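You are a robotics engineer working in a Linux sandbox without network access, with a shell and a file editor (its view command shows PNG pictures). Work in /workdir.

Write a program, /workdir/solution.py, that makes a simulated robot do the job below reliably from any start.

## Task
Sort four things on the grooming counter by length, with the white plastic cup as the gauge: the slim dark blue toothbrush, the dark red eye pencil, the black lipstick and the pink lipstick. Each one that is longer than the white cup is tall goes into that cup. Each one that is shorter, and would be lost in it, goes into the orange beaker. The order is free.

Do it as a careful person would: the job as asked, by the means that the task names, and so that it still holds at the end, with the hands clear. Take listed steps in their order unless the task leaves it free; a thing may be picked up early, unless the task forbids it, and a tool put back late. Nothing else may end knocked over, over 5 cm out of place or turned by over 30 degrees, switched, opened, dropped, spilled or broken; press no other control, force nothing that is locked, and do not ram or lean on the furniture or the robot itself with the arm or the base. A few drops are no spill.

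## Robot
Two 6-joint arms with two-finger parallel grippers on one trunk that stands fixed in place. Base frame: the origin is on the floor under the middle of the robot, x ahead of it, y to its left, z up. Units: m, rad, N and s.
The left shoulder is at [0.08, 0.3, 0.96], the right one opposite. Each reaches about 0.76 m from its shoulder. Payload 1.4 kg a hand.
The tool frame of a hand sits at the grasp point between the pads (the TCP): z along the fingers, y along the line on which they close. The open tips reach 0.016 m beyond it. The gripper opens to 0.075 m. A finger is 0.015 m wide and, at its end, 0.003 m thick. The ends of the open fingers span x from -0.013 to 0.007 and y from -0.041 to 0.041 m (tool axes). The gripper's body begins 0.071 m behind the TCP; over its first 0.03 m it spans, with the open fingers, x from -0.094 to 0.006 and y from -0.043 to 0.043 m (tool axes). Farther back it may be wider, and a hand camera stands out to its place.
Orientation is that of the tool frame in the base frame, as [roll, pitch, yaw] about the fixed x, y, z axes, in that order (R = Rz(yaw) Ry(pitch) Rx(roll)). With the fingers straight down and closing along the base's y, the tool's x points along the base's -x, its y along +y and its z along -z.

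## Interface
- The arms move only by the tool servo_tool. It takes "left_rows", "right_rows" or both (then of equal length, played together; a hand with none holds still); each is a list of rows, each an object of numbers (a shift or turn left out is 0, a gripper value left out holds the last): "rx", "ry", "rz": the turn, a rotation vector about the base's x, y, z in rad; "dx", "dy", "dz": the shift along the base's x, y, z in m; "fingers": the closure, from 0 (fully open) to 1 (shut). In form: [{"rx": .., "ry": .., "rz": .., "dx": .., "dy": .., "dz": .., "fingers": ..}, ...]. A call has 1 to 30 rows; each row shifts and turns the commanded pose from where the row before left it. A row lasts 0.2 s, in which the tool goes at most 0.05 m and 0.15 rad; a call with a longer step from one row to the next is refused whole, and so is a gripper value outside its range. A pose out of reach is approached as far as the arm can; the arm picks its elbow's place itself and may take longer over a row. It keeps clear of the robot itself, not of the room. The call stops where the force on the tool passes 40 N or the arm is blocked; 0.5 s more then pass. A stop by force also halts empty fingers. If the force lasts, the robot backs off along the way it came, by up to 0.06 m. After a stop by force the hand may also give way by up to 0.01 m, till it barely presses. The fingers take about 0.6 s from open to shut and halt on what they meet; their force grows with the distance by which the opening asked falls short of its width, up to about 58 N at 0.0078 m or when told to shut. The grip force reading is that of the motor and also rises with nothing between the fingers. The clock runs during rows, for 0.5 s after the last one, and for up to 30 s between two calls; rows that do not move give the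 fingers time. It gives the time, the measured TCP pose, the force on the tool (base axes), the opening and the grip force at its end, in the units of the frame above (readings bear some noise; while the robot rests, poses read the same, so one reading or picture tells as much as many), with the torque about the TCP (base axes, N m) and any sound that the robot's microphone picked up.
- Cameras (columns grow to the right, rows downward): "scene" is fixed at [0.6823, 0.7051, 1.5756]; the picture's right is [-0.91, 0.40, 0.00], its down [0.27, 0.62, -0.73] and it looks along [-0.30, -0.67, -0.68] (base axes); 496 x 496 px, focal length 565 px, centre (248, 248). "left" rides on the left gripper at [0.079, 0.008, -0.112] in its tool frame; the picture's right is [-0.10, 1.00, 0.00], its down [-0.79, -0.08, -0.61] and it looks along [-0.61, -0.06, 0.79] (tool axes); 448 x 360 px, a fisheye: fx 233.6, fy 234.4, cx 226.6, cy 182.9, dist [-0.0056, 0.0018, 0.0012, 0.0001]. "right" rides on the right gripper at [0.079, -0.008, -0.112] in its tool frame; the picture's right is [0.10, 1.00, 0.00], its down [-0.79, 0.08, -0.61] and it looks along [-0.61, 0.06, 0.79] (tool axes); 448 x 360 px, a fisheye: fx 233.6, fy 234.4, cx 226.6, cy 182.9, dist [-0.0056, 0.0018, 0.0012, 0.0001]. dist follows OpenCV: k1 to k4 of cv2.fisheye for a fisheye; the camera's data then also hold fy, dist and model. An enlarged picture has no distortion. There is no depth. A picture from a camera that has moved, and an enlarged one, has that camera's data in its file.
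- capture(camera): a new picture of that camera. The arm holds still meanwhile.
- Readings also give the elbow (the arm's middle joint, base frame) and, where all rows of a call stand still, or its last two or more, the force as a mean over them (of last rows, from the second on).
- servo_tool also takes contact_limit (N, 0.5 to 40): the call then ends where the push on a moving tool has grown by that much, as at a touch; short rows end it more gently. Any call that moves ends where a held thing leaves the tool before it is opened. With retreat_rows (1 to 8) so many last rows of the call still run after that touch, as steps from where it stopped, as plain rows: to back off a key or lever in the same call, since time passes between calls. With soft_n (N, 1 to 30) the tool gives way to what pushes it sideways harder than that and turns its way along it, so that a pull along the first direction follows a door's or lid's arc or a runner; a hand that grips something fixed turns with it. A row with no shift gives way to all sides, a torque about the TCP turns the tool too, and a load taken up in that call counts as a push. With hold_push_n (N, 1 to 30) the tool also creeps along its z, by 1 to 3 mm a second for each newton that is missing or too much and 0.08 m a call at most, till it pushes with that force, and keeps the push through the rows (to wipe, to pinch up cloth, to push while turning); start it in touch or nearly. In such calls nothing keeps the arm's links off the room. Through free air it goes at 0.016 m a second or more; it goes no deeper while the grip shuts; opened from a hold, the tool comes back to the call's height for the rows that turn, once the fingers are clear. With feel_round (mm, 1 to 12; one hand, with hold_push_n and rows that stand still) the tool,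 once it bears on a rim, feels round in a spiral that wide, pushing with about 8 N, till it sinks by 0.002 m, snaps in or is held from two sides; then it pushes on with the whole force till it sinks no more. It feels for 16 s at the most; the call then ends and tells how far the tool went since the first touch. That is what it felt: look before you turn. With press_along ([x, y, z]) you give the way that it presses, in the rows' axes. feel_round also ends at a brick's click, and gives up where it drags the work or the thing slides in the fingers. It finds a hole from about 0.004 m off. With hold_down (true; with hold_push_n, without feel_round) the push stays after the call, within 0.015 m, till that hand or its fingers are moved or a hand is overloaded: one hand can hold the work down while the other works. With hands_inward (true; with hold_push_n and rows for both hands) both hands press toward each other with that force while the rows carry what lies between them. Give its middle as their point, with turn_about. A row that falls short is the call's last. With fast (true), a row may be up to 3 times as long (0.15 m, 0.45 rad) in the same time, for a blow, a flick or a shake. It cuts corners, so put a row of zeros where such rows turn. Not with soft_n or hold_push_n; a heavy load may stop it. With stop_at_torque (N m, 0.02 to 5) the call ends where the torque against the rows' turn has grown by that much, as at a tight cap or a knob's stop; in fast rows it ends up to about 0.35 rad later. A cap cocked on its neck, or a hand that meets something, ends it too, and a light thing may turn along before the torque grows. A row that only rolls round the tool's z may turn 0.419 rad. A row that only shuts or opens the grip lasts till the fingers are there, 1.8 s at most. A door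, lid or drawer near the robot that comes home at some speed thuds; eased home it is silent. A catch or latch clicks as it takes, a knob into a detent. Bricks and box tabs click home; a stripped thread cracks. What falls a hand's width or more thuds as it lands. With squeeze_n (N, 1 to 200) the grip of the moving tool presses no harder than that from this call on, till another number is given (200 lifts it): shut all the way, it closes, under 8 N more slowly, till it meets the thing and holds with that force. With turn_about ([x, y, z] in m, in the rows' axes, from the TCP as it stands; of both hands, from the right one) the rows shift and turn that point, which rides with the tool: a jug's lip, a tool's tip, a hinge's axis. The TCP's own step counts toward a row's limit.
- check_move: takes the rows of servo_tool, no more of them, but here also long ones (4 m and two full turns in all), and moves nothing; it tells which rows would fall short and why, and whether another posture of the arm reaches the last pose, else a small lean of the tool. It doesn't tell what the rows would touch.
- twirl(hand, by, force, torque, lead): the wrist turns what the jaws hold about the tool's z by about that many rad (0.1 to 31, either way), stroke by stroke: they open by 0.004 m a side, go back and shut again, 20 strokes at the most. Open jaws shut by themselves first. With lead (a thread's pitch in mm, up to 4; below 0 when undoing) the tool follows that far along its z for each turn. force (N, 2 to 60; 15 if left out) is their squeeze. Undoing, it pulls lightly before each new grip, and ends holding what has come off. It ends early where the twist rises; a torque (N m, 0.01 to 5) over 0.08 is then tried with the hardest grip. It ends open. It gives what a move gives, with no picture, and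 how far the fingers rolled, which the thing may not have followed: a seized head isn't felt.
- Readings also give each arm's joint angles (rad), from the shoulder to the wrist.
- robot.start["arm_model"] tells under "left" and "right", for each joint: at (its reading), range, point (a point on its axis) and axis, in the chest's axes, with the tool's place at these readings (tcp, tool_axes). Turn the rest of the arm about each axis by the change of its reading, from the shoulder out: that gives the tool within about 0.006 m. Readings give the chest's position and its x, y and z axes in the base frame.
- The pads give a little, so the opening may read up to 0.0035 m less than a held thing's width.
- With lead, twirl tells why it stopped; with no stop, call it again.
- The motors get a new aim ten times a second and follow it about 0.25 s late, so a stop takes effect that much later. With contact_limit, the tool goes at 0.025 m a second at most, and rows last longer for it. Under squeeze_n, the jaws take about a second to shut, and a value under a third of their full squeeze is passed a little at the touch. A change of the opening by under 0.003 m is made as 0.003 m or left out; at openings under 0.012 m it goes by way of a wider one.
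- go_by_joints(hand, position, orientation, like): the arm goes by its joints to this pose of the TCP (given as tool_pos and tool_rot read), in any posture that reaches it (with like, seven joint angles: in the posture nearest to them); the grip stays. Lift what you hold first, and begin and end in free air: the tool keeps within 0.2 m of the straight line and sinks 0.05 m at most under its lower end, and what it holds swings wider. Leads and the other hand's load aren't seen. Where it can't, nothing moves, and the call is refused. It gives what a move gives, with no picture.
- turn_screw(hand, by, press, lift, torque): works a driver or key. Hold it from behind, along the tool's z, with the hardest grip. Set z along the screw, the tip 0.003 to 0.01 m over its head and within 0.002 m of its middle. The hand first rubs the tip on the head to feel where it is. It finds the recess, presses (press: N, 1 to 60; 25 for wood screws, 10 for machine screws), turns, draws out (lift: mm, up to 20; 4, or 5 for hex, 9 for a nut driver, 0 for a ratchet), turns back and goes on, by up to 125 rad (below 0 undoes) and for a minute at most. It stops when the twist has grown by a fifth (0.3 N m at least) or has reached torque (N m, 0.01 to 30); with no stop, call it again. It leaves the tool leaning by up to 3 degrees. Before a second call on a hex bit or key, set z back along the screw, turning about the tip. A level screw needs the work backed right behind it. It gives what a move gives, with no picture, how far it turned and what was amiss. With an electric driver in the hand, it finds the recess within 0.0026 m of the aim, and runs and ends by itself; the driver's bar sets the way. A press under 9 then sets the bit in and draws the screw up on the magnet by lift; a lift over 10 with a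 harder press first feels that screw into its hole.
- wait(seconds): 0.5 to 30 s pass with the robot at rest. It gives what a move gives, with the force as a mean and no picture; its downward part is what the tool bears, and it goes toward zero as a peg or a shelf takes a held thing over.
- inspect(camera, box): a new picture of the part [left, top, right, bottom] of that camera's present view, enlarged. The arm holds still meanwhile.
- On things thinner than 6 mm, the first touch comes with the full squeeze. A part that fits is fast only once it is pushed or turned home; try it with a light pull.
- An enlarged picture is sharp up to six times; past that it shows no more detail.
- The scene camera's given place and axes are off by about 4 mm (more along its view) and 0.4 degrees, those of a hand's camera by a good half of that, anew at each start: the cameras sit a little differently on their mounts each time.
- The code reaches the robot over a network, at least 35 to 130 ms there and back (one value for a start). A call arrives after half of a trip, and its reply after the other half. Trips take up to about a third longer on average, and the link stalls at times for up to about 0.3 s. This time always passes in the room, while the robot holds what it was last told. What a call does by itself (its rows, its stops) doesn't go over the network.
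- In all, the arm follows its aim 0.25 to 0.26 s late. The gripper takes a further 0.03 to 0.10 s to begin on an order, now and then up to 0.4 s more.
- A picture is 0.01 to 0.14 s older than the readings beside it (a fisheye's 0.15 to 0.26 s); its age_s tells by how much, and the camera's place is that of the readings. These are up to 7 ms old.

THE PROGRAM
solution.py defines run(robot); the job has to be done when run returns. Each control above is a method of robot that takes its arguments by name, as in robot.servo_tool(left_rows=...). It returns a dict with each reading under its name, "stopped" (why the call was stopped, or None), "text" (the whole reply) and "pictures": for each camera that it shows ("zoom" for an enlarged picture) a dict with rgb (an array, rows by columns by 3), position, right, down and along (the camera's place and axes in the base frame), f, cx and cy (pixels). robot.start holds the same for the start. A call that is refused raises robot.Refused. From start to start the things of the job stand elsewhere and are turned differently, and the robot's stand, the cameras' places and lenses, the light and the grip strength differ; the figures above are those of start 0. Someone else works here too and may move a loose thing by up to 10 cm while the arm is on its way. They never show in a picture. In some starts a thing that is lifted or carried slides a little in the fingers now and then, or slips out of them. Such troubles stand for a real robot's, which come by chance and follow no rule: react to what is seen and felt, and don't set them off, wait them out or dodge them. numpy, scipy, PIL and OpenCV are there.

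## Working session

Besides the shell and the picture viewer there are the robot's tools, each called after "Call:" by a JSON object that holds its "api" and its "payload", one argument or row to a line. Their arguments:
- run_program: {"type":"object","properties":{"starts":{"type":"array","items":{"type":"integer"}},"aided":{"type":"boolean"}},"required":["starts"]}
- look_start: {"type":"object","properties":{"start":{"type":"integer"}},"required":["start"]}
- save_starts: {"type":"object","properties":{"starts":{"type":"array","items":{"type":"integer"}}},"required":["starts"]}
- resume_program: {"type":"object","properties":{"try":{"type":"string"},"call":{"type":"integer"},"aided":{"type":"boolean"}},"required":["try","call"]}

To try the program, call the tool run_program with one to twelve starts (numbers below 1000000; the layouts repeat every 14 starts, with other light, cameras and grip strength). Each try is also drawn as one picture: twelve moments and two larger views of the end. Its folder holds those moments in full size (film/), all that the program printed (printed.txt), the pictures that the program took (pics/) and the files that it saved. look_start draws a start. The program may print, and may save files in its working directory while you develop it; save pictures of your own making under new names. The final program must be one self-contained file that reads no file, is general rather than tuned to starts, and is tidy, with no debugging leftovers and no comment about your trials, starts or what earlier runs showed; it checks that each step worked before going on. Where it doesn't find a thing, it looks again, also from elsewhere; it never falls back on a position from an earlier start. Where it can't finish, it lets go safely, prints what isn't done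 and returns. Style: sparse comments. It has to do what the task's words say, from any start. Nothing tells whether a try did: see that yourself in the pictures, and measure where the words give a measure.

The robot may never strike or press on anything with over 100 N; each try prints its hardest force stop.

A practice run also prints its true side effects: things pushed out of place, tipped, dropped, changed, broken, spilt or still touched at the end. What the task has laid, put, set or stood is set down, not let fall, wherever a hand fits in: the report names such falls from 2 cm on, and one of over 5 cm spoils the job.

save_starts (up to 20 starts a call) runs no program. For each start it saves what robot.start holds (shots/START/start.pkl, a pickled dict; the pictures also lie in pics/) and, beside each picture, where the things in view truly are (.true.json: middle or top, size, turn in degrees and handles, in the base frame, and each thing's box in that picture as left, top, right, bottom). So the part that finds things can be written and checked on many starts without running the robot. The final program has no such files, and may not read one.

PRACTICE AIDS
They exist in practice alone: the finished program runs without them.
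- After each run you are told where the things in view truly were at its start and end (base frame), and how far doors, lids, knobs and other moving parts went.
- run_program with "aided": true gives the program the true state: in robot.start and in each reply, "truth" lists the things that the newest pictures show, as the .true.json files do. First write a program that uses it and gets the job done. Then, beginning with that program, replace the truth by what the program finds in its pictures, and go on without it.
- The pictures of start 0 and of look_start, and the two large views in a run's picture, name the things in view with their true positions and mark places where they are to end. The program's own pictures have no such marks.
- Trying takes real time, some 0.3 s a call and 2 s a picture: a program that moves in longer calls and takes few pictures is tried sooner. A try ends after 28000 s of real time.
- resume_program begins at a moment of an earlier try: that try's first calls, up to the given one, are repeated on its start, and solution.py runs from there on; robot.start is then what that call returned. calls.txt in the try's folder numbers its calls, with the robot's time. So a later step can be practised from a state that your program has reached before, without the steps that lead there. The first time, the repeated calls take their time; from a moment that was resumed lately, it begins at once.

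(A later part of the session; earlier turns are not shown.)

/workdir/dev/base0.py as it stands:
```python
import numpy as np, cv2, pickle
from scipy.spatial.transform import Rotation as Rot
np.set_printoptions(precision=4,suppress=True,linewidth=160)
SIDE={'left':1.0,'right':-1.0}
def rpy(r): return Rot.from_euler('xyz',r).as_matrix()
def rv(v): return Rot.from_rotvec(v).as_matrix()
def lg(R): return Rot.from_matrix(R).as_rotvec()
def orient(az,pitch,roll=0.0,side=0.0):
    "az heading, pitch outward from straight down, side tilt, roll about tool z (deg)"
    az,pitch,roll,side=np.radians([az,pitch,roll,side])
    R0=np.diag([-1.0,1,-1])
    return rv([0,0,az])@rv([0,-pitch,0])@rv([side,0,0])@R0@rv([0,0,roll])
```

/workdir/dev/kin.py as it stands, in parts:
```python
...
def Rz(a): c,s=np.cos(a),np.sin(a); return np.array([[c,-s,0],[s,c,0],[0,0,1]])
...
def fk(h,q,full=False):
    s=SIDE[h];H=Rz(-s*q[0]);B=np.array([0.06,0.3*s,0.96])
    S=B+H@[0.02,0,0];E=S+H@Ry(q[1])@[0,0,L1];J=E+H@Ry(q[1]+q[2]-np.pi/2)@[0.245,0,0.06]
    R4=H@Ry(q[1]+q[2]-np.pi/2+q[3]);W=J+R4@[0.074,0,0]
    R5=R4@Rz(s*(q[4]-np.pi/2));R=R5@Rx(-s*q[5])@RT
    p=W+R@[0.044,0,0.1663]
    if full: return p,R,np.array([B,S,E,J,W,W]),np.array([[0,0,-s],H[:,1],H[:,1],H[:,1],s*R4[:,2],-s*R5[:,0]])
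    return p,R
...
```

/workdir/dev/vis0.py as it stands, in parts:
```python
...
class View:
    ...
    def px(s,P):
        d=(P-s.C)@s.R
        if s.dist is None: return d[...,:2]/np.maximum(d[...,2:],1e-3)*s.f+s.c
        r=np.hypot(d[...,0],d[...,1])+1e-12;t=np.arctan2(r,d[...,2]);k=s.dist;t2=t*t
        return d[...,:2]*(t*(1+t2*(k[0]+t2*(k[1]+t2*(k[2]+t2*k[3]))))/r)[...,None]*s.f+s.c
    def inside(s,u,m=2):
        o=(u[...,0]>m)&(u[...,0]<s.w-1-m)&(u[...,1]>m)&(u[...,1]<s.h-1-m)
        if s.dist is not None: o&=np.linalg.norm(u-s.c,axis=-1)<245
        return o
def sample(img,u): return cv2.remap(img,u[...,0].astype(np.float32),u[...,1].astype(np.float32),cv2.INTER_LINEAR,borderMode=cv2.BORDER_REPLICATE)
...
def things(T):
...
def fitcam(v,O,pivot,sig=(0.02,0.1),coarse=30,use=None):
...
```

View /workdir/start0/pics/000_scene.png

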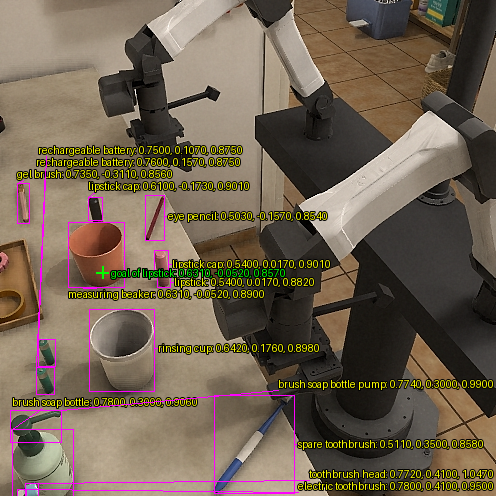

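```bash
cd /workdir; ls runs/004_start0 runs/004_start0/pics | head -70; cat dev/t3.py; python3 -c "
import json
d=json.load(open('shots/0/pics/000_scene.true.json'))
for t in d['things']: print(t)
print([k for k in d])
"
```

```text
runs/004_start0:
calls.txt
film
film.png
log.pkl
pics
printed.txt
solution.py

runs/004_start0/pics:
000_left.json
000_left.png
000_right.json
000_right.png
000_scene.json
000_scene.png
003_scene.json
003_scene.png
004_left.json
004_left.png
005_right.json
005_right.png
006_zoom.json
006_zoom.png
007_zoom.json
007_zoom.png
008_zoom.json
008_zoom.png
009_zoom.json
009_zoom.png
010_zoom.json
010_zoom.png
011_zoom.json
011_zoom.png
013_left.json
013_left.png
016_left.json
016_left.png
018_left.json
018_left.png
021_left.json
021_left.png
023_left.json
023_left.png
026_left.json
026_left.png
028_left.json
028_left.png
031_left.json
031_left.png
033_left.json
033_left.png
036_left.json
036_left.png
038_left.json
038_left.png
041_left.json
041_left.png
045_right.json
045_right.png
047_right.json
047_right.png
050_right.json
050_right.png
052_right.json
052_right.png
055_right.json
055_right.png
057_right.json
057_right.png
exec(open('dev/t2.py').read().split('for mode in')[0])
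sets={}
for s in (0,1,2,7,8,9,11,12):
    for h in SIDE:
        rows=[];qp=np.array([0,.466,1.625,1.047,1.57,0])
        for (s_,t,q,p,R,x,S,rms,info) in D:
            if (s_,t)!=(s,h): continue
            sg=np.clip((q-qp)/0.02,-1,1);qp=q
            if rms>0.8 or np.sqrt(np.diag(S))[:3].max()>0.004: continue
            rows.append((q,p,R,x,S,sg)+basis(h,q,p,R))
        sets[s,h]=rows
def ev(mode,wob,show=False):
    tot=0;TH=[]
    for (s,h),rows in sets.items():
        Bs_,X,SS=[],[],[]
        for q,p,R,x,S,sg,J,tau,M,Bs in rows:
            B=[J,M];pri=[.012,.03,.03,.03,.025,.05]+[.003]*3+[.005]*3
            if 'flex' in mode: B.append((J*tau)[:,1:5]);pri+=[.002,.003,.015,.015]
            if 'base' in mode: B.append(Bs);pri+=[.004]*3+[.008]*3
            if 'lash' in mode: B.append(J*sg);pri+=[.004]*6
            if 'gain' in mode: B.append(J*(q-[.4,.3,1.4,.7,1.57,0]));pri+=[.01]*6
            if 'tool' in mode: B.append(M[:,3:]);pri+=[.02]*3
            Bs_.append(np.hstack(B));X.append(x);SS.append(S*2+J@np.diag(np.square(wob))@J.T)
        import scipy.linalg as sl
        B=np.vstack(Bs_);X=np.concatenate(X);C=B@np.diag(np.square(pri))@B.T+sl.block_diag(*SS)
        a=np.linalg.solve(C,X);tot+=.5*(X@a+np.linalg.slogdet(C)[1]);TH.append(np.square(pri)*(B.T@a))
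    TH=np.array(TH)
    if show: print(' mean',TH.mean(0)*1e3,'\n sd',TH.std(0)*1e3)
    return tot
w=np.array([.002,.002,.002,.004,.004,.004])
for mode in ('','flex','flex base','flex lash','flex gain','flex tool','flex base lash','flex base lash tool','flex base lash gain tool'): print(mode,[round(ev(mode,w*k)) for k in (.25,.5,1,2)])
ev('flex base lash tool',w*.5,True)
{'name': 'eye pencil', 'centre': [0.503, -0.157, 0.854], 'size': [0.125, 0.008, 0.007], 'yaw': -121.0, 'tilt': 0, 'foot_top_z': [0.85, 0.857], 'box': [145, 195, 164, 240]}
{'name': 'rinsing cup', 'centre': [0.642, 0.176, 0.898], 'size': [0.088, 0.086, 0.096], 'yaw': 117.0, 'tilt': 0, 'foot_top_z': [0.85, 0.946], 'box': [89, 309, 154, 391]}
{'name': 'lipstick', 'centre': [0.61, -0.173, 0.882], 'size': [0.02, 0.02, 0.064], 'yaw': 90.0, 'tilt': 0, 'foot_top_z': [0.85, 0.914]}
{'name': 'measuring beaker', 'centre': [0.631, -0.052, 0.89], 'size': [0.09, 0.088, 0.08], 'yaw': -137.0, 'tilt': 0, 'foot_top_z': [0.85, 0.93], 'box': [68, 222, 124, 287]}
{'name': 'lipstick', 'centre': [0.54, 0.017, 0.882], 'size': [0.02, 0.02, 0.064], 'yaw': 90.0, 'tilt': 0, 'foot_top_z': [0.85, 0.914], 'box': [157, 273, 170, 287]}
{'name': 'spare toothbrush', 'centre': [0.511, 0.35, 0.858], 'size': [0.011, 0.186, 0.017], 'yaw': 120.0, 'tilt': 0, 'foot_top_z': [0.85, 0.866], 'box': [214, 395, 294, 493]}
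{'name': 'lipstick cap', 'centre': [0.61, -0.173, 0.901], 'size': [0.021, 0.02, 0.043], 'yaw': 90.0, 'tilt': 0, 'foot_top_z': [0.879, 0.922], 'box': [88, 197, 102, 220]}
{'name': 'lipstick cap', 'centre': [0.54, 0.017, 0.901], 'size': [0.021, 0.02, 0.043], 'yaw': 90.0, 'tilt': 0, 'foot_top_z': [0.879, 0.922], 'box': [154, 250, 168, 276]}
{'name': 'gel brush', 'centre': [0.735, -0.311, 0.856], 'size': [0.132, 0.014, 0.012], 'yaw': -92.0, 'tilt': 0, 'foot_top_z': [0.85, 0.862], 'box': [17, 183, 29, 223]}
{'name': 'brush soap bottle', 'centre': [0.78, 0.3, 0.906], 'size': [0.056, 0.056, 0.112], 'yaw': -90.0, 'tilt': 0, 'foot_top_z': [0.85, 0.962], 'box': [12, 429, 73, 496]}
{'name': 'electric toothbrush power button', 'centre': [0.763, 0.41, 0.94], 'handles': [[0.761, 0.41, 0.94]], 'moves': 'slides', 'axis': [1.0, 0.0, 0.0], 'now': -0.0, 'shut_open': [0.0, 0.002]}
{'name': 'rechargeable battery', 'centre': [0.76, 0.157, 0.875], 'size': [0.014, 0.014, 0.05], 'yaw': 90.0, 'tilt': 0, 'foot_top_z': [0.85, 0.9], 'box': [36, 367, 54, 394]}
{'name': 'brush soap bottle pump', 'centre': [0.774, 0.3, 0.99], 'handles': [[0.78, 0.3, 1.0]], 'moves': 'slides', 'axis': [0.0, 0.0, -1.0], 'now': -0.0, 'shut_open': [0.0, 0.014], 'box': [10, 410, 61, 442]}
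{'name': 'electric toothbrush', 'centre': [0.78, 0.41, 0.95], 'size': [0.03, 0.03, 0.2], 'yaw': -90.0, 'tilt': 0, 'foot_top_z': [0.85, 1.05], 'box': [17, 489, 26, 496]}
{'name': 'rechargeable battery', 'centre': [0.75, 0.107, 0.875], 'size': [0.014, 0.014, 0.05], 'yaw': 90.0, 'tilt': 0, 'foot_top_z': [0.85, 0.9], 'box': [38, 339, 55, 366]}
{'name': 'toothbrush head', 'centre': [0.772, 0.41, 1.047], 'moves': 'turns', 'axis': [1.0, 0.0, 0.0], 'pivot': [0.78, 0.41, 1.047], 'now': -0.0, 'shut_open': [0.0, 360.0], 'box': [25, 483, 38, 496]}
['time_s', 'things']
```

```bash
cd /workdir; python3 -c "
import cv2,numpy as np
d='runs/004_start0/pics/'
fs=['003_scene','004_left','005_right','013_left','021_left','045_right']
ims=[cv2.copyMakeBorder(im:=cv2.imread(d+f+'.png'),0,496-im.shape[0],0,496-im.shape[1],0) for f in fs]
cv2.imwrite('dev/v.png',np.vstack([np.hstack(ims[:3]),np.hstack(ims[3:])[:360]]))
"
```

```text
(no output)
```

View /workdir/dev/v.png

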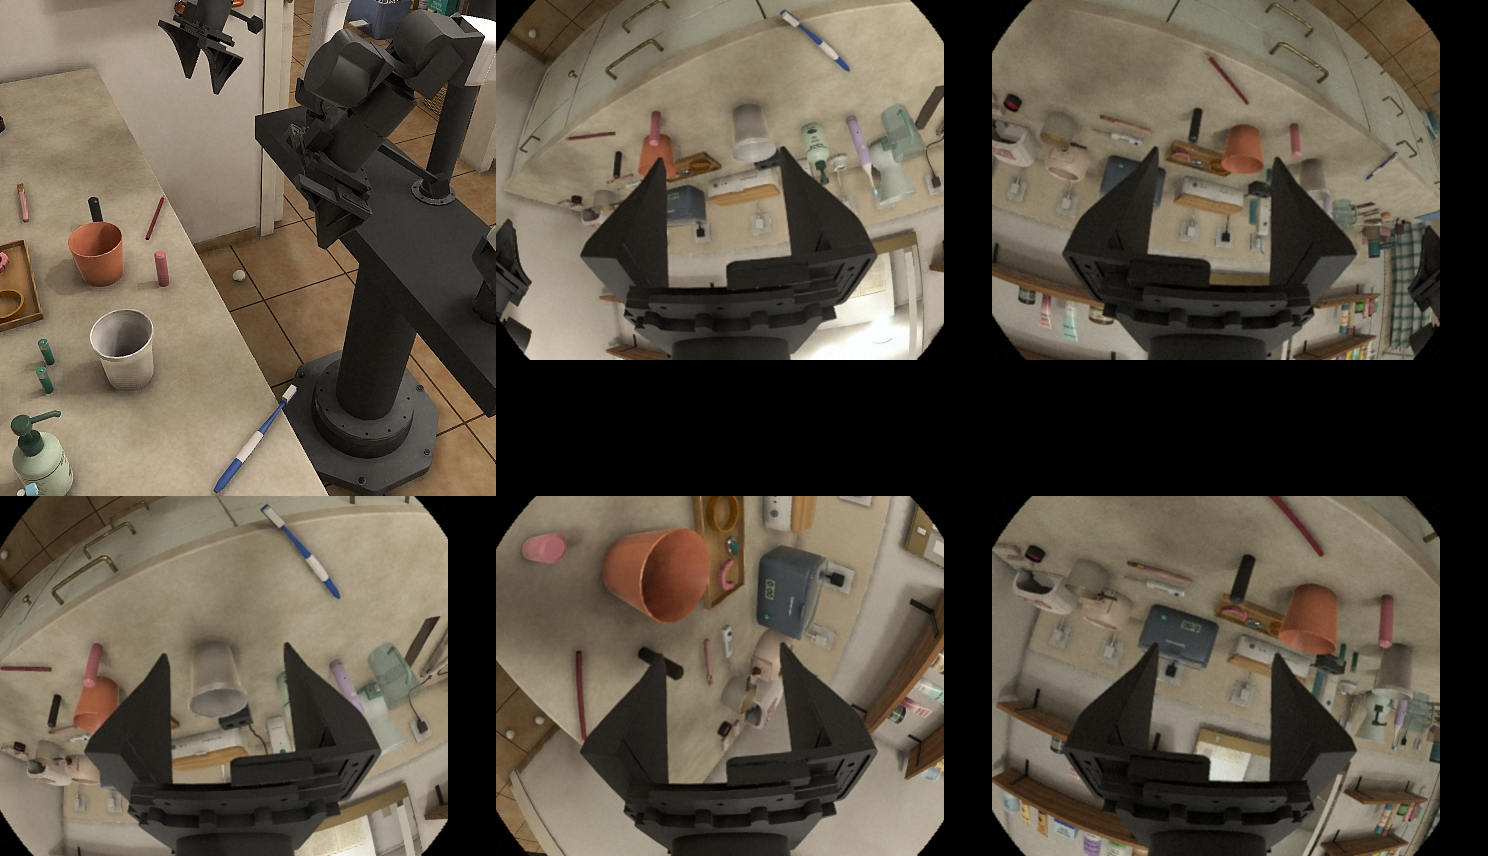

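```bash
cd /workdir; cat dev/plot.py | head -30; cat > dev/t4.py <<'E'
import sys;sys.path.insert(0,'dev')
from vis0 import *
import scipy.ndimage as nd
def rays(v,u):
    m=(u-v.c)/v.f;rd=np.linalg.norm(m,axis=-1);t=rd.copy();k=v.dist
    for _ in range(5): t2=t*t;t=rd/(1+t2*(k[0]+t2*(k[1]+t2*(k[2]+t2*k[3]))))
    return np.c_[m/rd[:,None]*np.sin(t)[:,None],np.cos(t)]@v.R.T
im=np.full((900,1400,3),255,np.uint8)
O=[];I=[]
for s in range(20):
    st=pickle.load(open(f'shots/{s}/start.pkl','rb'))
    for h in SIDE:
        v=View(st['pictures'][h],ref=np.zeros(3,np.float32));p=np.array(st[h+'_tool_pos']);R=rpy(st[h+'_tool_rot']);w=st[h+'_width']
        C=(v.C-p)@R
        if s==0: print(h,C,R.T@v.R)
        g=cv2.resize(v.pic['rgb'].astype(np.float32).mean(2),None,fx=4,fy=4,interpolation=cv2.INTER_CUBIC)
        dark=np.median(g[4*220:4*240,4*130:4*150]);m=(g<dark+30).astype(np.uint8)
        m=cv2.morphologyEx(m,cv2.MORPH_OPEN,np.ones((5,5)))
        lab,_=nd.label(m);m=(lab==lab[4*230,4*140]).astype(np.uint8)
        c=max(cv2.findContours(m,cv2.RETR_EXTERNAL,cv2.CHAIN_APPROX_NONE)[0],key=len)[:,0]
        u=(c+.5)/4-.5;u=u[(u[:,1]<262)&(u[:,1]>135)&(u[:,0]>70)&(u[:,0]<390)]
        d=rays(v,u)@R
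        t=(0.0065-C[0])/d[:,0];P=C+d*t[:,None]
        for q in P[::2]:
            cv2.circle(im,(int(350+q[1]*5000),int(150-q[2]*5000)+(0 if h=='left' else 440)),0,(int(s*12),0,255-int(s*12)),-1)
        for sg in (1,-1):
            t=(sg*w/2-C[1])/d[:,1];P=C+d*t[:,None];P=P[(t>0)&(P[:,2]<.02)&(P[:,2]>-.06)]
            for q in P[::2]:
                cv2.circle(im,(int(1000+(sg>0)*350+q[0]*5000),int(150-q[2]*5000)+(0 if h=='left' else 440)),0,(int(s*12),0,255-int(s*12)),-1)
for k in range(0,1400,50): cv2.line(im,(k,0),(k,900),(225,225,225),1)
for k in range(0,450,50):
    for o in (0,440): cv2.line(im,(0,k+o),(1400,k+o),(225,225,225),1)
cv2.imwrite('dev/v.png',im)
E
python3 dev/t4.py
```

```text
import numpy as np,cv2
def panel(x,y,c,xl,yl,title,W=250,H=230):
    im=np.full((H,W,3),255,np.uint8)
    f=lambda x,y:(int((np.clip(x,-xl,xl)/xl*.48+.5)*W),int((-np.clip(y,-yl,yl)/yl*.48+.5)*H))
    cv2.line(im,f(-xl,0),f(xl,0),(200,200,200));cv2.line(im,f(0,-yl),f(0,yl),(200,200,200));cv2.rectangle(im,(0,0),(W-1,H-1),(0,0,0))
    for a,b,k in zip(x,y,c): cv2.circle(im,f(a,b),2,k,-1)
    cv2.putText(im,title,(4,14),0,0.42,(0,0,0));return im
left [ 0.0791  0.0081 -0.1117] [[-0.0975 -0.7876 -0.6084]
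 [ 0.9952 -0.0775 -0.0592]
 [-0.0005 -0.6113  0.7914]]
right [ 0.0788 -0.0077 -0.1111] [[ 0.098  -0.7874 -0.6086]
 [ 0.9952  0.0783  0.059 ]
 [ 0.0012 -0.6114  0.7913]]
```

View /workdir/dev/v.png

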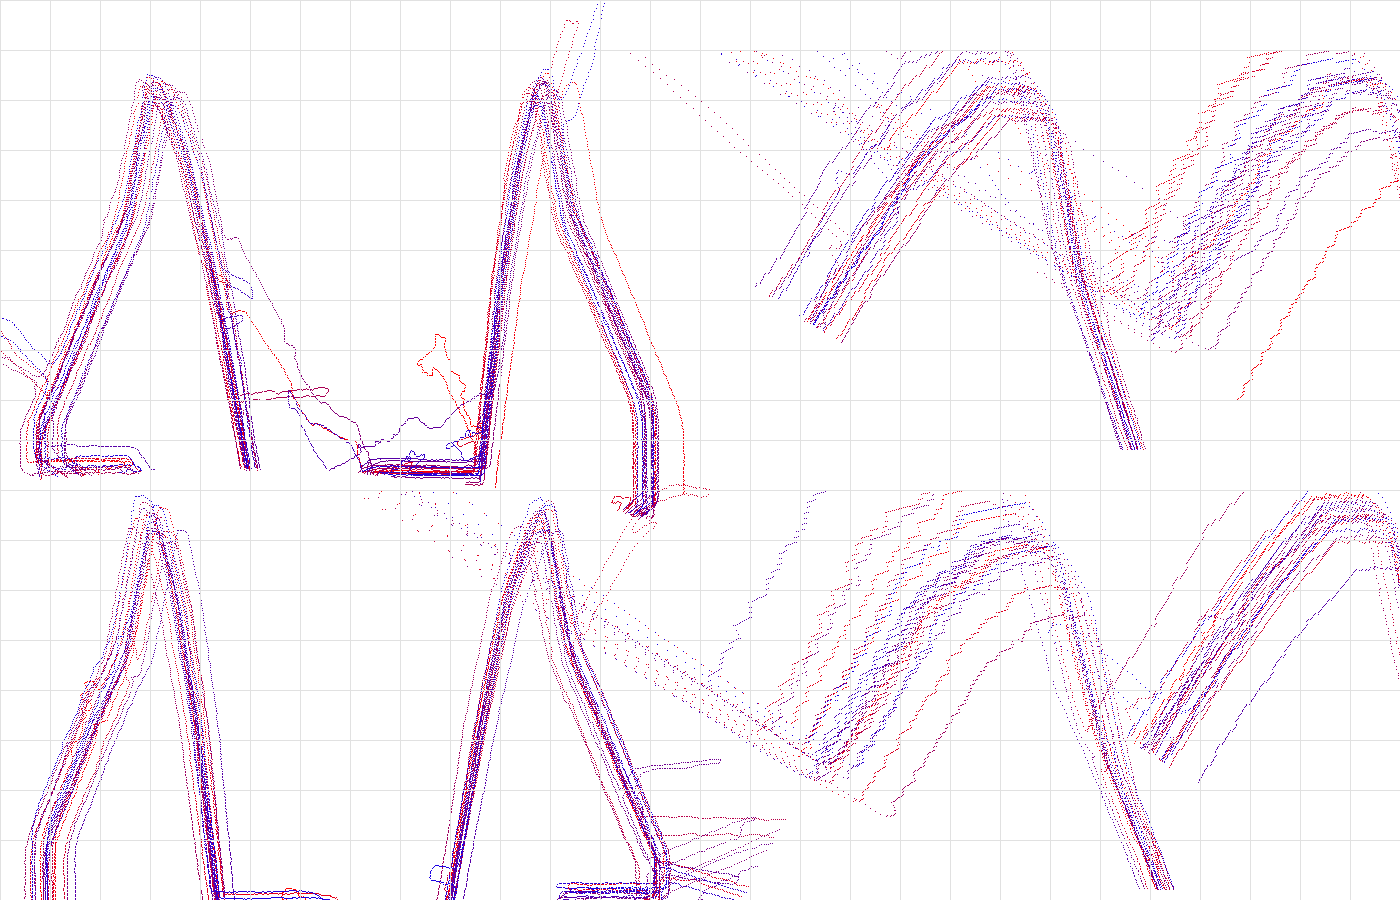

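```bash
mkdir -p /workdir/src; cd /workdir; cat > src/p1.py <<'E'
"""Sorts the grooming things by length: those longer than the white cup is tall go into it, the rest into the beaker.

One Kalman filter holds the things' poses and the errors of arms and cameras, and is corrected by fitting outlines
to every picture. Grasps, insertions and paths are searched anew against that model before each step.
"""
from dataclasses import dataclass

import cv2
import numpy as np
from numpy.linalg import norm
from scipy.spatial.transform import Rotation

X, Y, Z = np.eye(3)
TOP = 0.85
OPENING = 0.075


# ---------------------------------------------------------------- geometry

def unit(v):
    return v / (norm(v, axis=-1, keepdims=True) + 1e-12)


def dot(a, b):
    return (a * b).sum(-1)


def col(v):
    return np.asarray(v, float)[..., None]


def ramp(x, low, high):
    return np.clip((x - low) / (high - low), 0, 1)


def turn(vector):
    vector = np.asarray(vector, float)
    return Rotation.from_rotvec(vector.reshape(-1, 3)).as_matrix().reshape(vector.shape + (3,))


def about(axis, angle):
    return turn(col(angle) * axis)


def rotvec(R):
    return Rotation.from_matrix(R.reshape(-1, 3, 3)).as_rotvec().reshape(R.shape[:-1])


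def flip(R):
    return np.swapaxes(R, -1, -2)


def apply(R, v):
    return (R @ col(v))[..., 0]


def level(heading):
    return col(np.cos(heading)) * X + col(np.sin(heading)) * Y


def across(axis):
    first = unit(np.cross(axis, [0.31, 0.52, 0.8]))
    return first, unit(np.cross(axis, first))


def facing(heading, pitch, roll=0.0):
    """Tool orientation with the fingers pitched outward from straight down."""
    return about(Z, heading) @ about(Y, np.pi - np.asarray(pitch)) @ about(Z, roll)


def minimise(cost, low, high, rng, seeds=None, count=400, rounds=6, spread=0.15):
    """Random search that narrows in on its best samples; cost takes rows of parameters."""
    low, high = np.array(low, float), np.array(high, float)
    points = rng.uniform(low, high, (3 * count, len(low))) if seeds is None else np.atleast_2d(seeds)
    values = cost(points)
    for k in range(rounds):
        best = np.argsort(values)[:max(3, count // (10 + 8 * k))]
        noise = rng.normal(0, spread * 0.65 ** k, (count, len(low))) * (rng.random((count, len(low))) < 0.7)
        fresh = np.clip(points[rng.choice(best, count)] + noise * (high - low), low, high)
        points, values = np.vstack([points[best], fresh]), np.r_[values[best], cost(fresh)]
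    return points[values.argmin()], values.min()


# ---------------------------------------------------------------- the arm's build

UPPER, FORE, BEND, WRIST = 0.264, np.hypot(0.245, 0.06), np.arctan2(0.06, 0.245), 0.074
WRIST_TO_TCP = np.array([0.044, 0, 0.1663])
FLANGE = about(Y, np.pi / 2)
JOINT_LOW = np.array([-2.5, -1.53, 0.38, -1.536, 0.035, -2.059])
JOINT_HIGH = np.array([2.5, 2.059, 3.05, 1.536, 3.107, 2.059])
FINGER_TIP = np.array([[0.007, 0.016], [-0.008, 0.016]])
# The finger's outline in the hand camera: x, distance outward from the pad, z.
FINGER_EDGE = np.array([[0.0065, 0.0235, -0.049], [0.0065, 0.0085, -0.013], [0.0065, 0.003, 0.0135],
                        [0.004, 0.0, 0.0155], [-0.008, 0.0, 0.0135], [-0.025, 0.0, -0.002], [-0.05, 0.0, -0.032]])


def root(side):
    return np.array([0.06, 0.3 * side, 0.96])


def forward(side, q):
    """TCP position and orientation, and a point on each joint's axis with that axis."""
    heading = about(Z, -side * q[..., 0])
    fore = heading @ about(Y, q[..., 1] + q[..., 2] - np.pi / 2)
    wrist = fore @ about(Y, q[..., 3])
    link = wrist @ about(Z, side * (q[..., 4] - np.pi / 2))
    R = link @ about(X, -side * q[..., 5]) @ FLANGE
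    shoulder = root(side) + 0.02 * heading[..., 0]
    elbow = shoulder + UPPER * (heading @ about(Y, q[..., 1]))[..., 2]
    joint = elbow + fore @ [0.245, 0, 0.06]
    centre = joint + WRIST * wrist[..., 0]
    points = np.stack([shoulder - 0.02 * heading[..., 0], shoulder, elbow, joint, centre, centre], -2)
    axes = np.stack([-side * heading[..., 2], *[heading[..., 1]] * 3, side * wrist[..., 2], -side * link[..., 0]], -2)
    return centre + R @ WRIST_TO_TCP, R, points, axes


def inverse(side, p, R):
    """Joint angles; past full stretch the elbow angle runs on below its limit."""
    centre = p - R @ WRIST_TO_TCP - root(side)
    heading = np.arctan2(centre[..., 1], centre[..., 0])
    M = about(Z, -heading) @ R @ FLANGE.T
    dip = np.arctan2(-M[..., 2, 0], M[..., 0, 0])
    r = norm(centre[..., :2], axis=-1) - 0.02 - WRIST * np.cos(dip)
    z = centre[..., 2] + WRIST * np.sin(dip)
    c = (r * r + z * z - UPPER ** 2 - FORE ** 2) / (2 * UPPER * FORE)
    bend = np.arccos(np.clip(c, -1, 1)) - np.maximum(c - 1, 0)
    lift = np.arctan2(r, z) - np.arctan2(FORE * np.sin(bend), UPPER + FORE * np.cos(bend))
    elbow = bend + BEND
    return np.stack([-side * heading, lift, elbow, dip - lift - elbow + np.pi / 2,
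                     np.pi / 2 + side * np.arcsin(np.clip(M[..., 1, 0], -1, 1)),
                     -side * np.arctan2(-M[..., 1, 2], M[..., 1, 1])], -1)


def hand_balls(width):
    """Balls (x, y, z, radius in the tool frame) that fill the hand; the fingers' come first."""
    fingers = []
    for z in (0.013, 0.007, 0.0, -0.008, -0.018, -0.03, -0.043, -0.056):
        half = np.interp(z, [-0.05, -0.013, 0.016], [0.012, 0.0045, 0.002])
        radius = max(half, 0.003)
        back = np.interp(z, [-0.06, -0.051, -0.036, 0.016], [-0.098, -0.088, -0.053, -0.008])
        for x in np.linspace(0.007 - radius, back + radius, 3 if z > 0.005 else 4):
            fingers += [(x, s * (width / 2 + half), z, radius) for s in (1, -1)]
    body = [(x, y, -0.075, 0.018) for x in (-0.08, -0.044, -0.008) for y in (-0.03, 0, 0.03)]
    motor = [(-0.044, 0, z, 0.036) for z in (-0.11, -0.145, -0.18)] + [(-0.075, 0, -0.103, 0.024)]
    camera = [(0.087, 0, -0.122, 0.024)] + [(x, 0, -0.126, 0.012) for x in (0.0, 0.025, 0.05)]
    return np.array(fingers + body + motor + camera)


FINGER_BALLS = 60


def arm_balls(side, q, width):
    p, R, points, axes = forward(side, q)
    hand = hand_balls(width)
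    steps = col([0.2, 0.4, 0.6, 0.8, 1.0])
    links = [points[..., [k], :] * (1 - steps) + points[..., [k + 1], :] * steps for k in (1, 2)]
    wrist = points[..., [4], :] + side * axes[..., [4], :] * col([0.03, 0.07])
    centres = np.concatenate([p[..., None, :] + hand[:, :3] @ flip(R), wrist, *links], -2)
    return centres, np.r_[hand[:, 3], [0.045] * 12]


def wrist_load(side, q):
    """Gravity's torque on each joint, by which the wrist sags."""
    p, R, points, axes = forward(side, q)
    weight = np.cross((p + R @ [-0.04, 0, -0.11])[..., None, :] - points, -6.9 * Z)
    weight[..., 3, :] += np.cross(points[..., 4, :] - points[..., 3, :], -6.1 * Z)
    return dot(weight, axes) * [0, 0, 0, 1, 1, 0]


# ---------------------------------------------------------------- the things

@dataclass
class Thing:
    """A solid of revolution. Parts are (colour, rings), a ring is (distance from the foot, radius)."""
    name: str
    length: float
    radius: float
    parts: list
    stands: bool = True
    grip: tuple = ()
    wall: tuple = ()
    slot: int = 0
    state: str = "lost"
    home: "Thing" = None


def make_things():
    tube = [(0, 0.0098), (0.069, 0.0102), (0.072, 0.0075)]
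    return [
        Thing("white cup", 0.096, 0.0435, [("", [(0, 0.028), (0.006, 0.0325), (0.086, 0.0385)]),
                                           ("", [(0.087, 0.043), (0.096, 0.0435)])], wall=(0.031, 0.040, 0.0035)),
        Thing("orange beaker", 0.08, 0.0445, [("orange", [(0, 0.031), (0.004, 0.0345), (0.08, 0.0445)])],
              wall=(0.0325, 0.043, 0.002)),
        Thing("pink lipstick", 0.072, 0.0102, [("pink", tube)], grip=(0.056, 0.063)),
        Thing("black lipstick", 0.072, 0.0102, [("black", tube)], grip=(0.056, 0.063)),
        Thing("eye pencil", 0.125, 0.0037, [("red", [(0, 0.0037), (0.115, 0.0037)])], False, (0.095, 0.107)),
        Thing("toothbrush", 0.186, 0.005, [("blue", [(0, 0.003), (0.012, 0.0052), (0.047, 0.0052)]),
                                           ("blue", [(0.096, 0.0046), (0.154, 0.0024)])], False, (0.1, 0.125)),
    ]


def distance_to(thing, foot, axis, points):
    """Distance of points from a thing's surface (a vessel's wall). The axis is scaled by the measured size."""
    scale = norm(axis)
    offset = points - foot
    along = offset @ (axis / scale)
    out = np.sqrt(np.maximum(np.einsum("...k,...k", offset, offset) - along ** 2, 0))
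    length = thing.length * scale
    if thing.wall:
        low, high, half = thing.wall
        return np.hypot(out - low - (high - low) * ramp(along, 0, length), along - np.clip(along, 0, length)) - half
    out, beyond = out - thing.radius, np.abs(along - length / 2) - length / 2
    return np.hypot(np.maximum(out, 0), np.maximum(beyond, 0)) + np.minimum(np.maximum(out, beyond), 0)
E
cat > dev/t5.py <<'E'
import sys;sys.path.insert(0,'dev')
exec(open('src/p1.py').read())
import kin,base0
rng=np.random.default_rng(0)
q=np.array([.3,.4,1.4,.5,1.2,.7])
for h,s in kin.SIDE.items():
    a=forward(s,q);b=kin.fk(h,q,True);print([abs(x-y).max() for x,y in zip(a,b)],inverse(s,a[0],a[1])-q,wrist_load(s,q))
print(abs(facing(.3,.5,.2)-base0.orient(*np.degrees([.3,.5,.2]))).max(),len(hand_balls(.03)),arm_balls(1,np.array([q,q]),.03)[0].shape,(hand_balls(.03)[:,1]>.015).sum()*2,hand_balls(.03)[58:62])
E
python3 dev/t5.py
cat > dev/t6.py <<'E'
import sys;sys.path.insert(0,'dev')
from vis0 import *
rows=[]
for s in (0,2,8):
    log=pickle.load(open(f'runs/004_start{s}/log.pkl','rb'));T=things(log[0][1]['truth']);r=[]
    for tag,rep,arm in log[1:4]:
        v=View(list(rep['pictures'].values())[0]);u=v.px(T['cup'][0]+[0,0,.05]);k=55 if tag=='scene' else 50
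        cr=lambda im:cv2.resize(cv2.getRectSubPix(im,(2*k,2*k),tuple(map(float,u))),(165,165))
        r+=[cr(v.pic['rgb'][:,:,::-1].copy()),cv2.cvtColor(cr(np.clip(128+(v.F[...,1]-v.F[...,0])*500,0,255).astype(np.uint8)),8),cv2.cvtColor(cr(np.clip(128+v.F[...,2]*130,0,255).astype(np.uint8)),8)]
    rows.append(np.hstack(r))
cv2.imwrite('dev/v.png',np.vstack(rows))
E
python3 dev/t6.py
```

```text
[np.float64(2.220446049250313e-16), np.float64(3.3306690738754696e-16), np.float64(2.220446049250313e-16), np.float64(1.1102230246251565e-16)] [ 0. -0.  0. -0.  0.  0.] [ 0.      0.      0.      0.9685  0.1048 -0.    ]
[np.float64(2.220446049250313e-16), np.float64(3.3306690738754696e-16), np.float64(2.220446049250313e-16), np.float64(1.1102230246251565e-16)] [ 0. -0.  0. -0.  0.  0.] [ 0.      0.      0.      0.9685  0.1048 -0.    ]
3.3306690738754696e-16 77 (2, 89, 3) 66 [[-0.0816  0.027  -0.056   0.012 ]
 [-0.0816 -0.027  -0.056   0.012 ]
 [-0.08   -0.03   -0.075   0.018 ]
 [-0.08    0.     -0.075   0.018 ]]
```

View /workdir/dev/v.png

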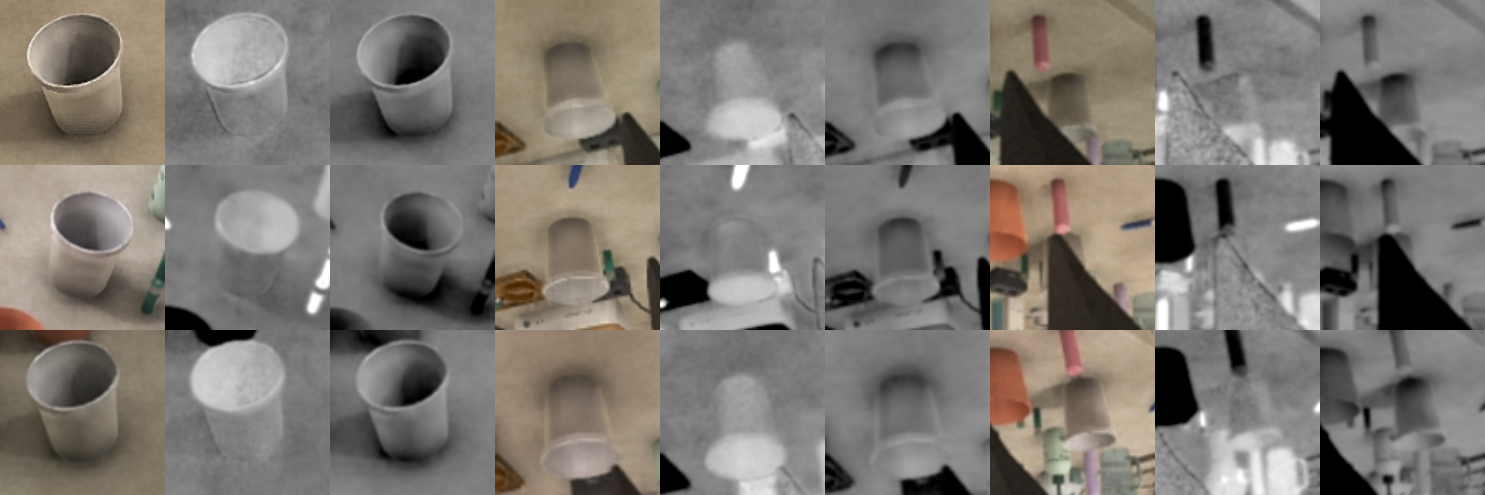

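```bash
cd /workdir; cat > dev/t7.py <<'E'
import sys;sys.path.insert(0,'dev')
from vis0 import *
np.set_printoptions(precision=2,suppress=True,linewidth=200)
im=np.full((460,1400,3),255,np.uint8)
col={'pink':(255,0,255),'pencil':(0,0,160),'gel':(0,160,0),'beaker':(0,140,255),'mouth':(160,160,160),'brush':(255,0,0),'black':(0,0,0),'counter':(120,200,200)}
def put(k,F):
    for u,v,l in F:
        cv2.circle(im,(int(300+u*400),int(280-v*300)),1,col[k],-1);cv2.circle(im,(int(1000+u*400),int(80-l*150)),1,col[k],-1)
for s in (0,1,2,7,8,9,11,12):
    log=pickle.load(open(f'runs/004_start{s}/log.pkl','rb'));TT=log[0][1]['truth'];T=things(TT)
    refs={}
    for n,(tag,rep,arm) in enumerate(log[1:]):
        v=View(list(rep['pictures'].values())[0]) if tag!='zoom' else None
        if v is None: continue
        refs.setdefault(tag,[]).append(v.ref)
        if n>2: continue
        x,S,rms,info=fitcam(v,T,v.C.copy(),sig=(.01,.06))
        for k,(b,a) in T.items():
            ss={'pink':(.01,.06),'black':(.01,.06),'pencil':(.01,.1),'brush':(.01,.04),'beaker':(.02,.06),'cup':(.096,.096)}[k]
            P=b+np.outer(np.linspace(*ss,6),a)
            if k=='cup': P=P+np.c_[np.cos(np.arange(6)),np.sin(np.arange(6)),np.zeros(6)]*.03
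            u=v.px(P);u=u[v.inside(u)]
            if len(u) and (tag=='scene' or u[:,1].max()<160): put('mouth' if k=='cup' else k,sample(v.F,u[None])[0])
        for t in TT:
            if t['name']=='gel brush' and tag!='left':
                P=np.array(t['centre'])+np.outer(np.linspace(-.05,.05,8),Rz(np.radians(t['yaw']))@[1,0,0]);put('gel',sample(v.F,v.px(P)[None])[0])
        if tag=='scene':
            P=np.c_[np.random.uniform(.48,.7,40),np.random.uniform(-.4,.3,40),np.full(40,.85)];put('counter',sample(v.F,v.px(P)[None])[0])
    print(s,*[(k,np.mean(r,0),np.std(r,0)) for k,r in refs.items()])
for x in np.arange(-.6,.81,.2):
    for o in (300,1000): cv2.line(im,(int(o+x*400),0),(int(o+x*400),460),(220,220,220) if abs(x)>.01 else (0,0,0))
for y in np.arange(-.6,1,.2): cv2.line(im,(0,int(280-y*300)),(680,int(280-y*300)),(220,220,220) if abs(y)>.01 else (0,0,0))
for y in np.arange(-2.5,1,.5): cv2.line(im,(720,int(80-y*150)),(1400,int(80-y*150)),(220,220,220) if abs(y)>.01 else (0,0,0))
cv2.imwrite('dev/v.png',im)
E
python3 dev/t7.py | sed 's/array//g'
```

```text
0 ('scene', ([ 0.11, -0.18,  4.98], dtype=float32), ([0., 0., 0.], dtype=float32)) ('left', ([ 0.09, -0.18,  4.92], dtype=float32), ([0.01, 0.  , 0.07], dtype=float32)) ('right', ([ 0.07, -0.19,  4.81], dtype=float32), ([0.  , 0.  , 0.05], dtype=float32))
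1 ('scene', ([ 0.08, -0.14,  5.04], dtype=float32), ([0., 0., 0.], dtype=float32)) ('left', ([ 0.1 , -0.17,  4.84], dtype=float32), ([0.  , 0.  , 0.05], dtype=float32)) ('right', ([ 0.1 , -0.17,  4.85], dtype=float32), ([0.  , 0.  , 0.06], dtype=float32))
2 ('scene', ([ 0.07, -0.07,  5.22], dtype=float32), ([0., 0., 0.], dtype=float32)) ('left', ([ 0.1 , -0.16,  5.09], dtype=float32), ([0.  , 0.  , 0.05], dtype=float32)) ('right', ([ 0.12, -0.17,  5.08], dtype=float32), ([0.  , 0.  , 0.03], dtype=float32))
7 ('scene', ([ 0.06, -0.13,  5.09], dtype=float32), ([0., 0., 0.], dtype=float32)) ('left', ([ 0.07, -0.14,  5.  ], dtype=float32), ([0.  , 0.  , 0.08], dtype=float32)) ('right', ([ 0.09, -0.15,  4.96], dtype=float32), ([0.  , 0.  , 0.03], dtype=float32))
8 ('scene', ([ 0.07, -0.14,  4.83], dtype=float32), ([0., 0., 0.], dtype=float32)) ('left', ([ 0.13, -0.14,  4.87], dtype=float32), ([0.  , 0.  , 0.05], dtype=float32)) ('right', ([ 0.11, -0.14,  5.09], dtype=float32), ([0.  , 0.  , 0.06], dtype=float32))
9 ('scene', ([ 0.1, -0.2,  5. ], dtype=float32), ([0., 0., 0.], dtype=float32)) ('left', ([ 0.09, -0.17,  4.9 ], dtype=float32), ([0.01, 0.01, 0.07], dtype=float32)) ('right', ([ 0.09, -0.17,  5.03], dtype=float32), ([0.  , 0.  , 0.06], dtype=float32))
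11 ('scene', ([ 0.13, -0.19,  5.13], dtype=float32), ([0., 0., 0.], dtype=float32)) ('left', ([ 0.11, -0.18,  5.06], dtype=float32), ([0.  , 0.01, 0.09], dtype=float32)) ('right', ([ 0.12, -0.22,  5.01], dtype=float32), ([0.  , 0.  , 0.05], dtype=float32))
12 ('scene', ([ 0.12, -0.19,  4.91], dtype=float32), ([0., 0., 0.], dtype=float32)) ('left', ([ 0.05, -0.15,  4.92], dtype=float32), ([0.01, 0.01, 0.07], dtype=float32)) ('right', ([ 0.04, -0.14,  5.02], dtype=float32), ([0.  , 0.  , 0.05], dtype=float32))
```

View /workdir/dev/v.png

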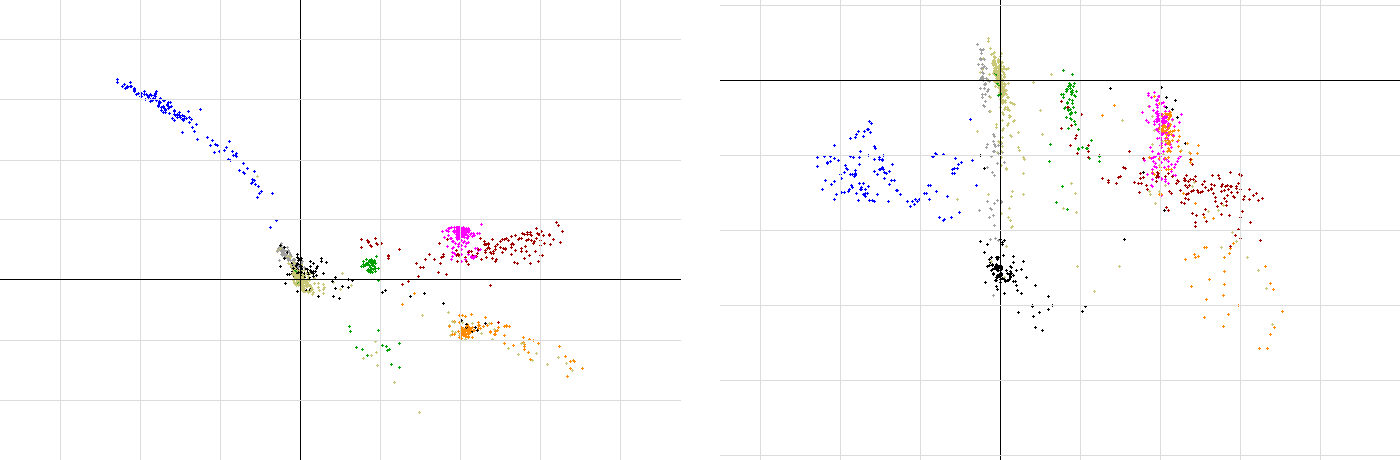

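```bash
cd /workdir; cat > dev/t8.py <<'E'
import sys;sys.path.insert(0,'dev')
from vis0 import *
rows=[]
for k in ('pencil','brush'):
  r=[]
  for s in (0,2,8,9):
    log=pickle.load(open(f'runs/004_start{s}/log.pkl','rb'));T=things(log[0][1]['truth']);b,a=T[k];L=.125 if k=='pencil' else .186
    ref=View(log[1][1]['pictures']['scene']).ref
    best=None
    for tag,rep,arm in log[1:]:
        if tag=='zoom':
            v=View(rep['pictures']['zoom'],ref);u=v.px(b+a*L/2);d=np.linalg.norm(u-v.c)
            if best is None or d<best[0]: best=(d,v)
    v=best[1];r.append(cv2.resize(v.pic['rgb'][:,:,::-1],(330,330),interpolation=cv2.INTER_AREA))
  rows.append(np.hstack(r))
cv2.imwrite('dev/v.png',np.vstack(rows))
E
python3 dev/t8.py
```

```text
(no output)
```

View /workdir/dev/v.png

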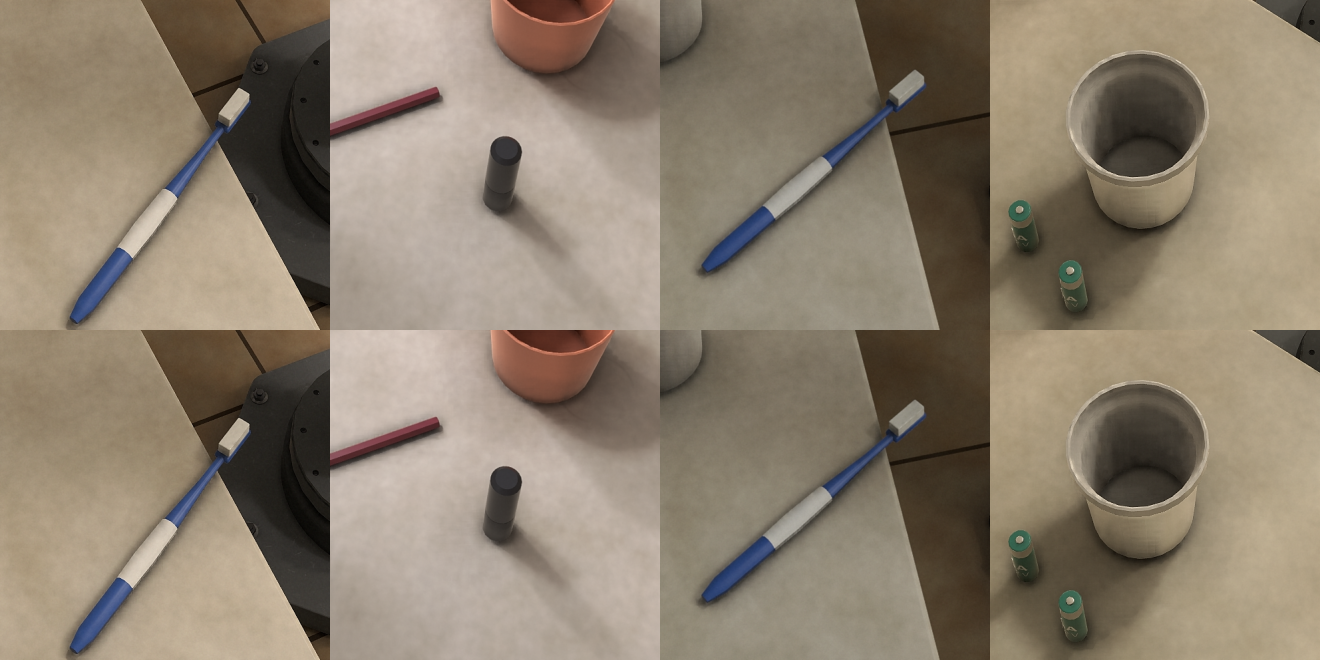

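```bash
cd /workdir; sed -i 's/np.linalg.norm(u-v.c)/np.linalg.norm(u-248)/; s/for k in (.pencil.,.brush.)/for k in ("pencil",)/' dev/t8.py; python3 dev/t8.py
```

```text
(no output)
```

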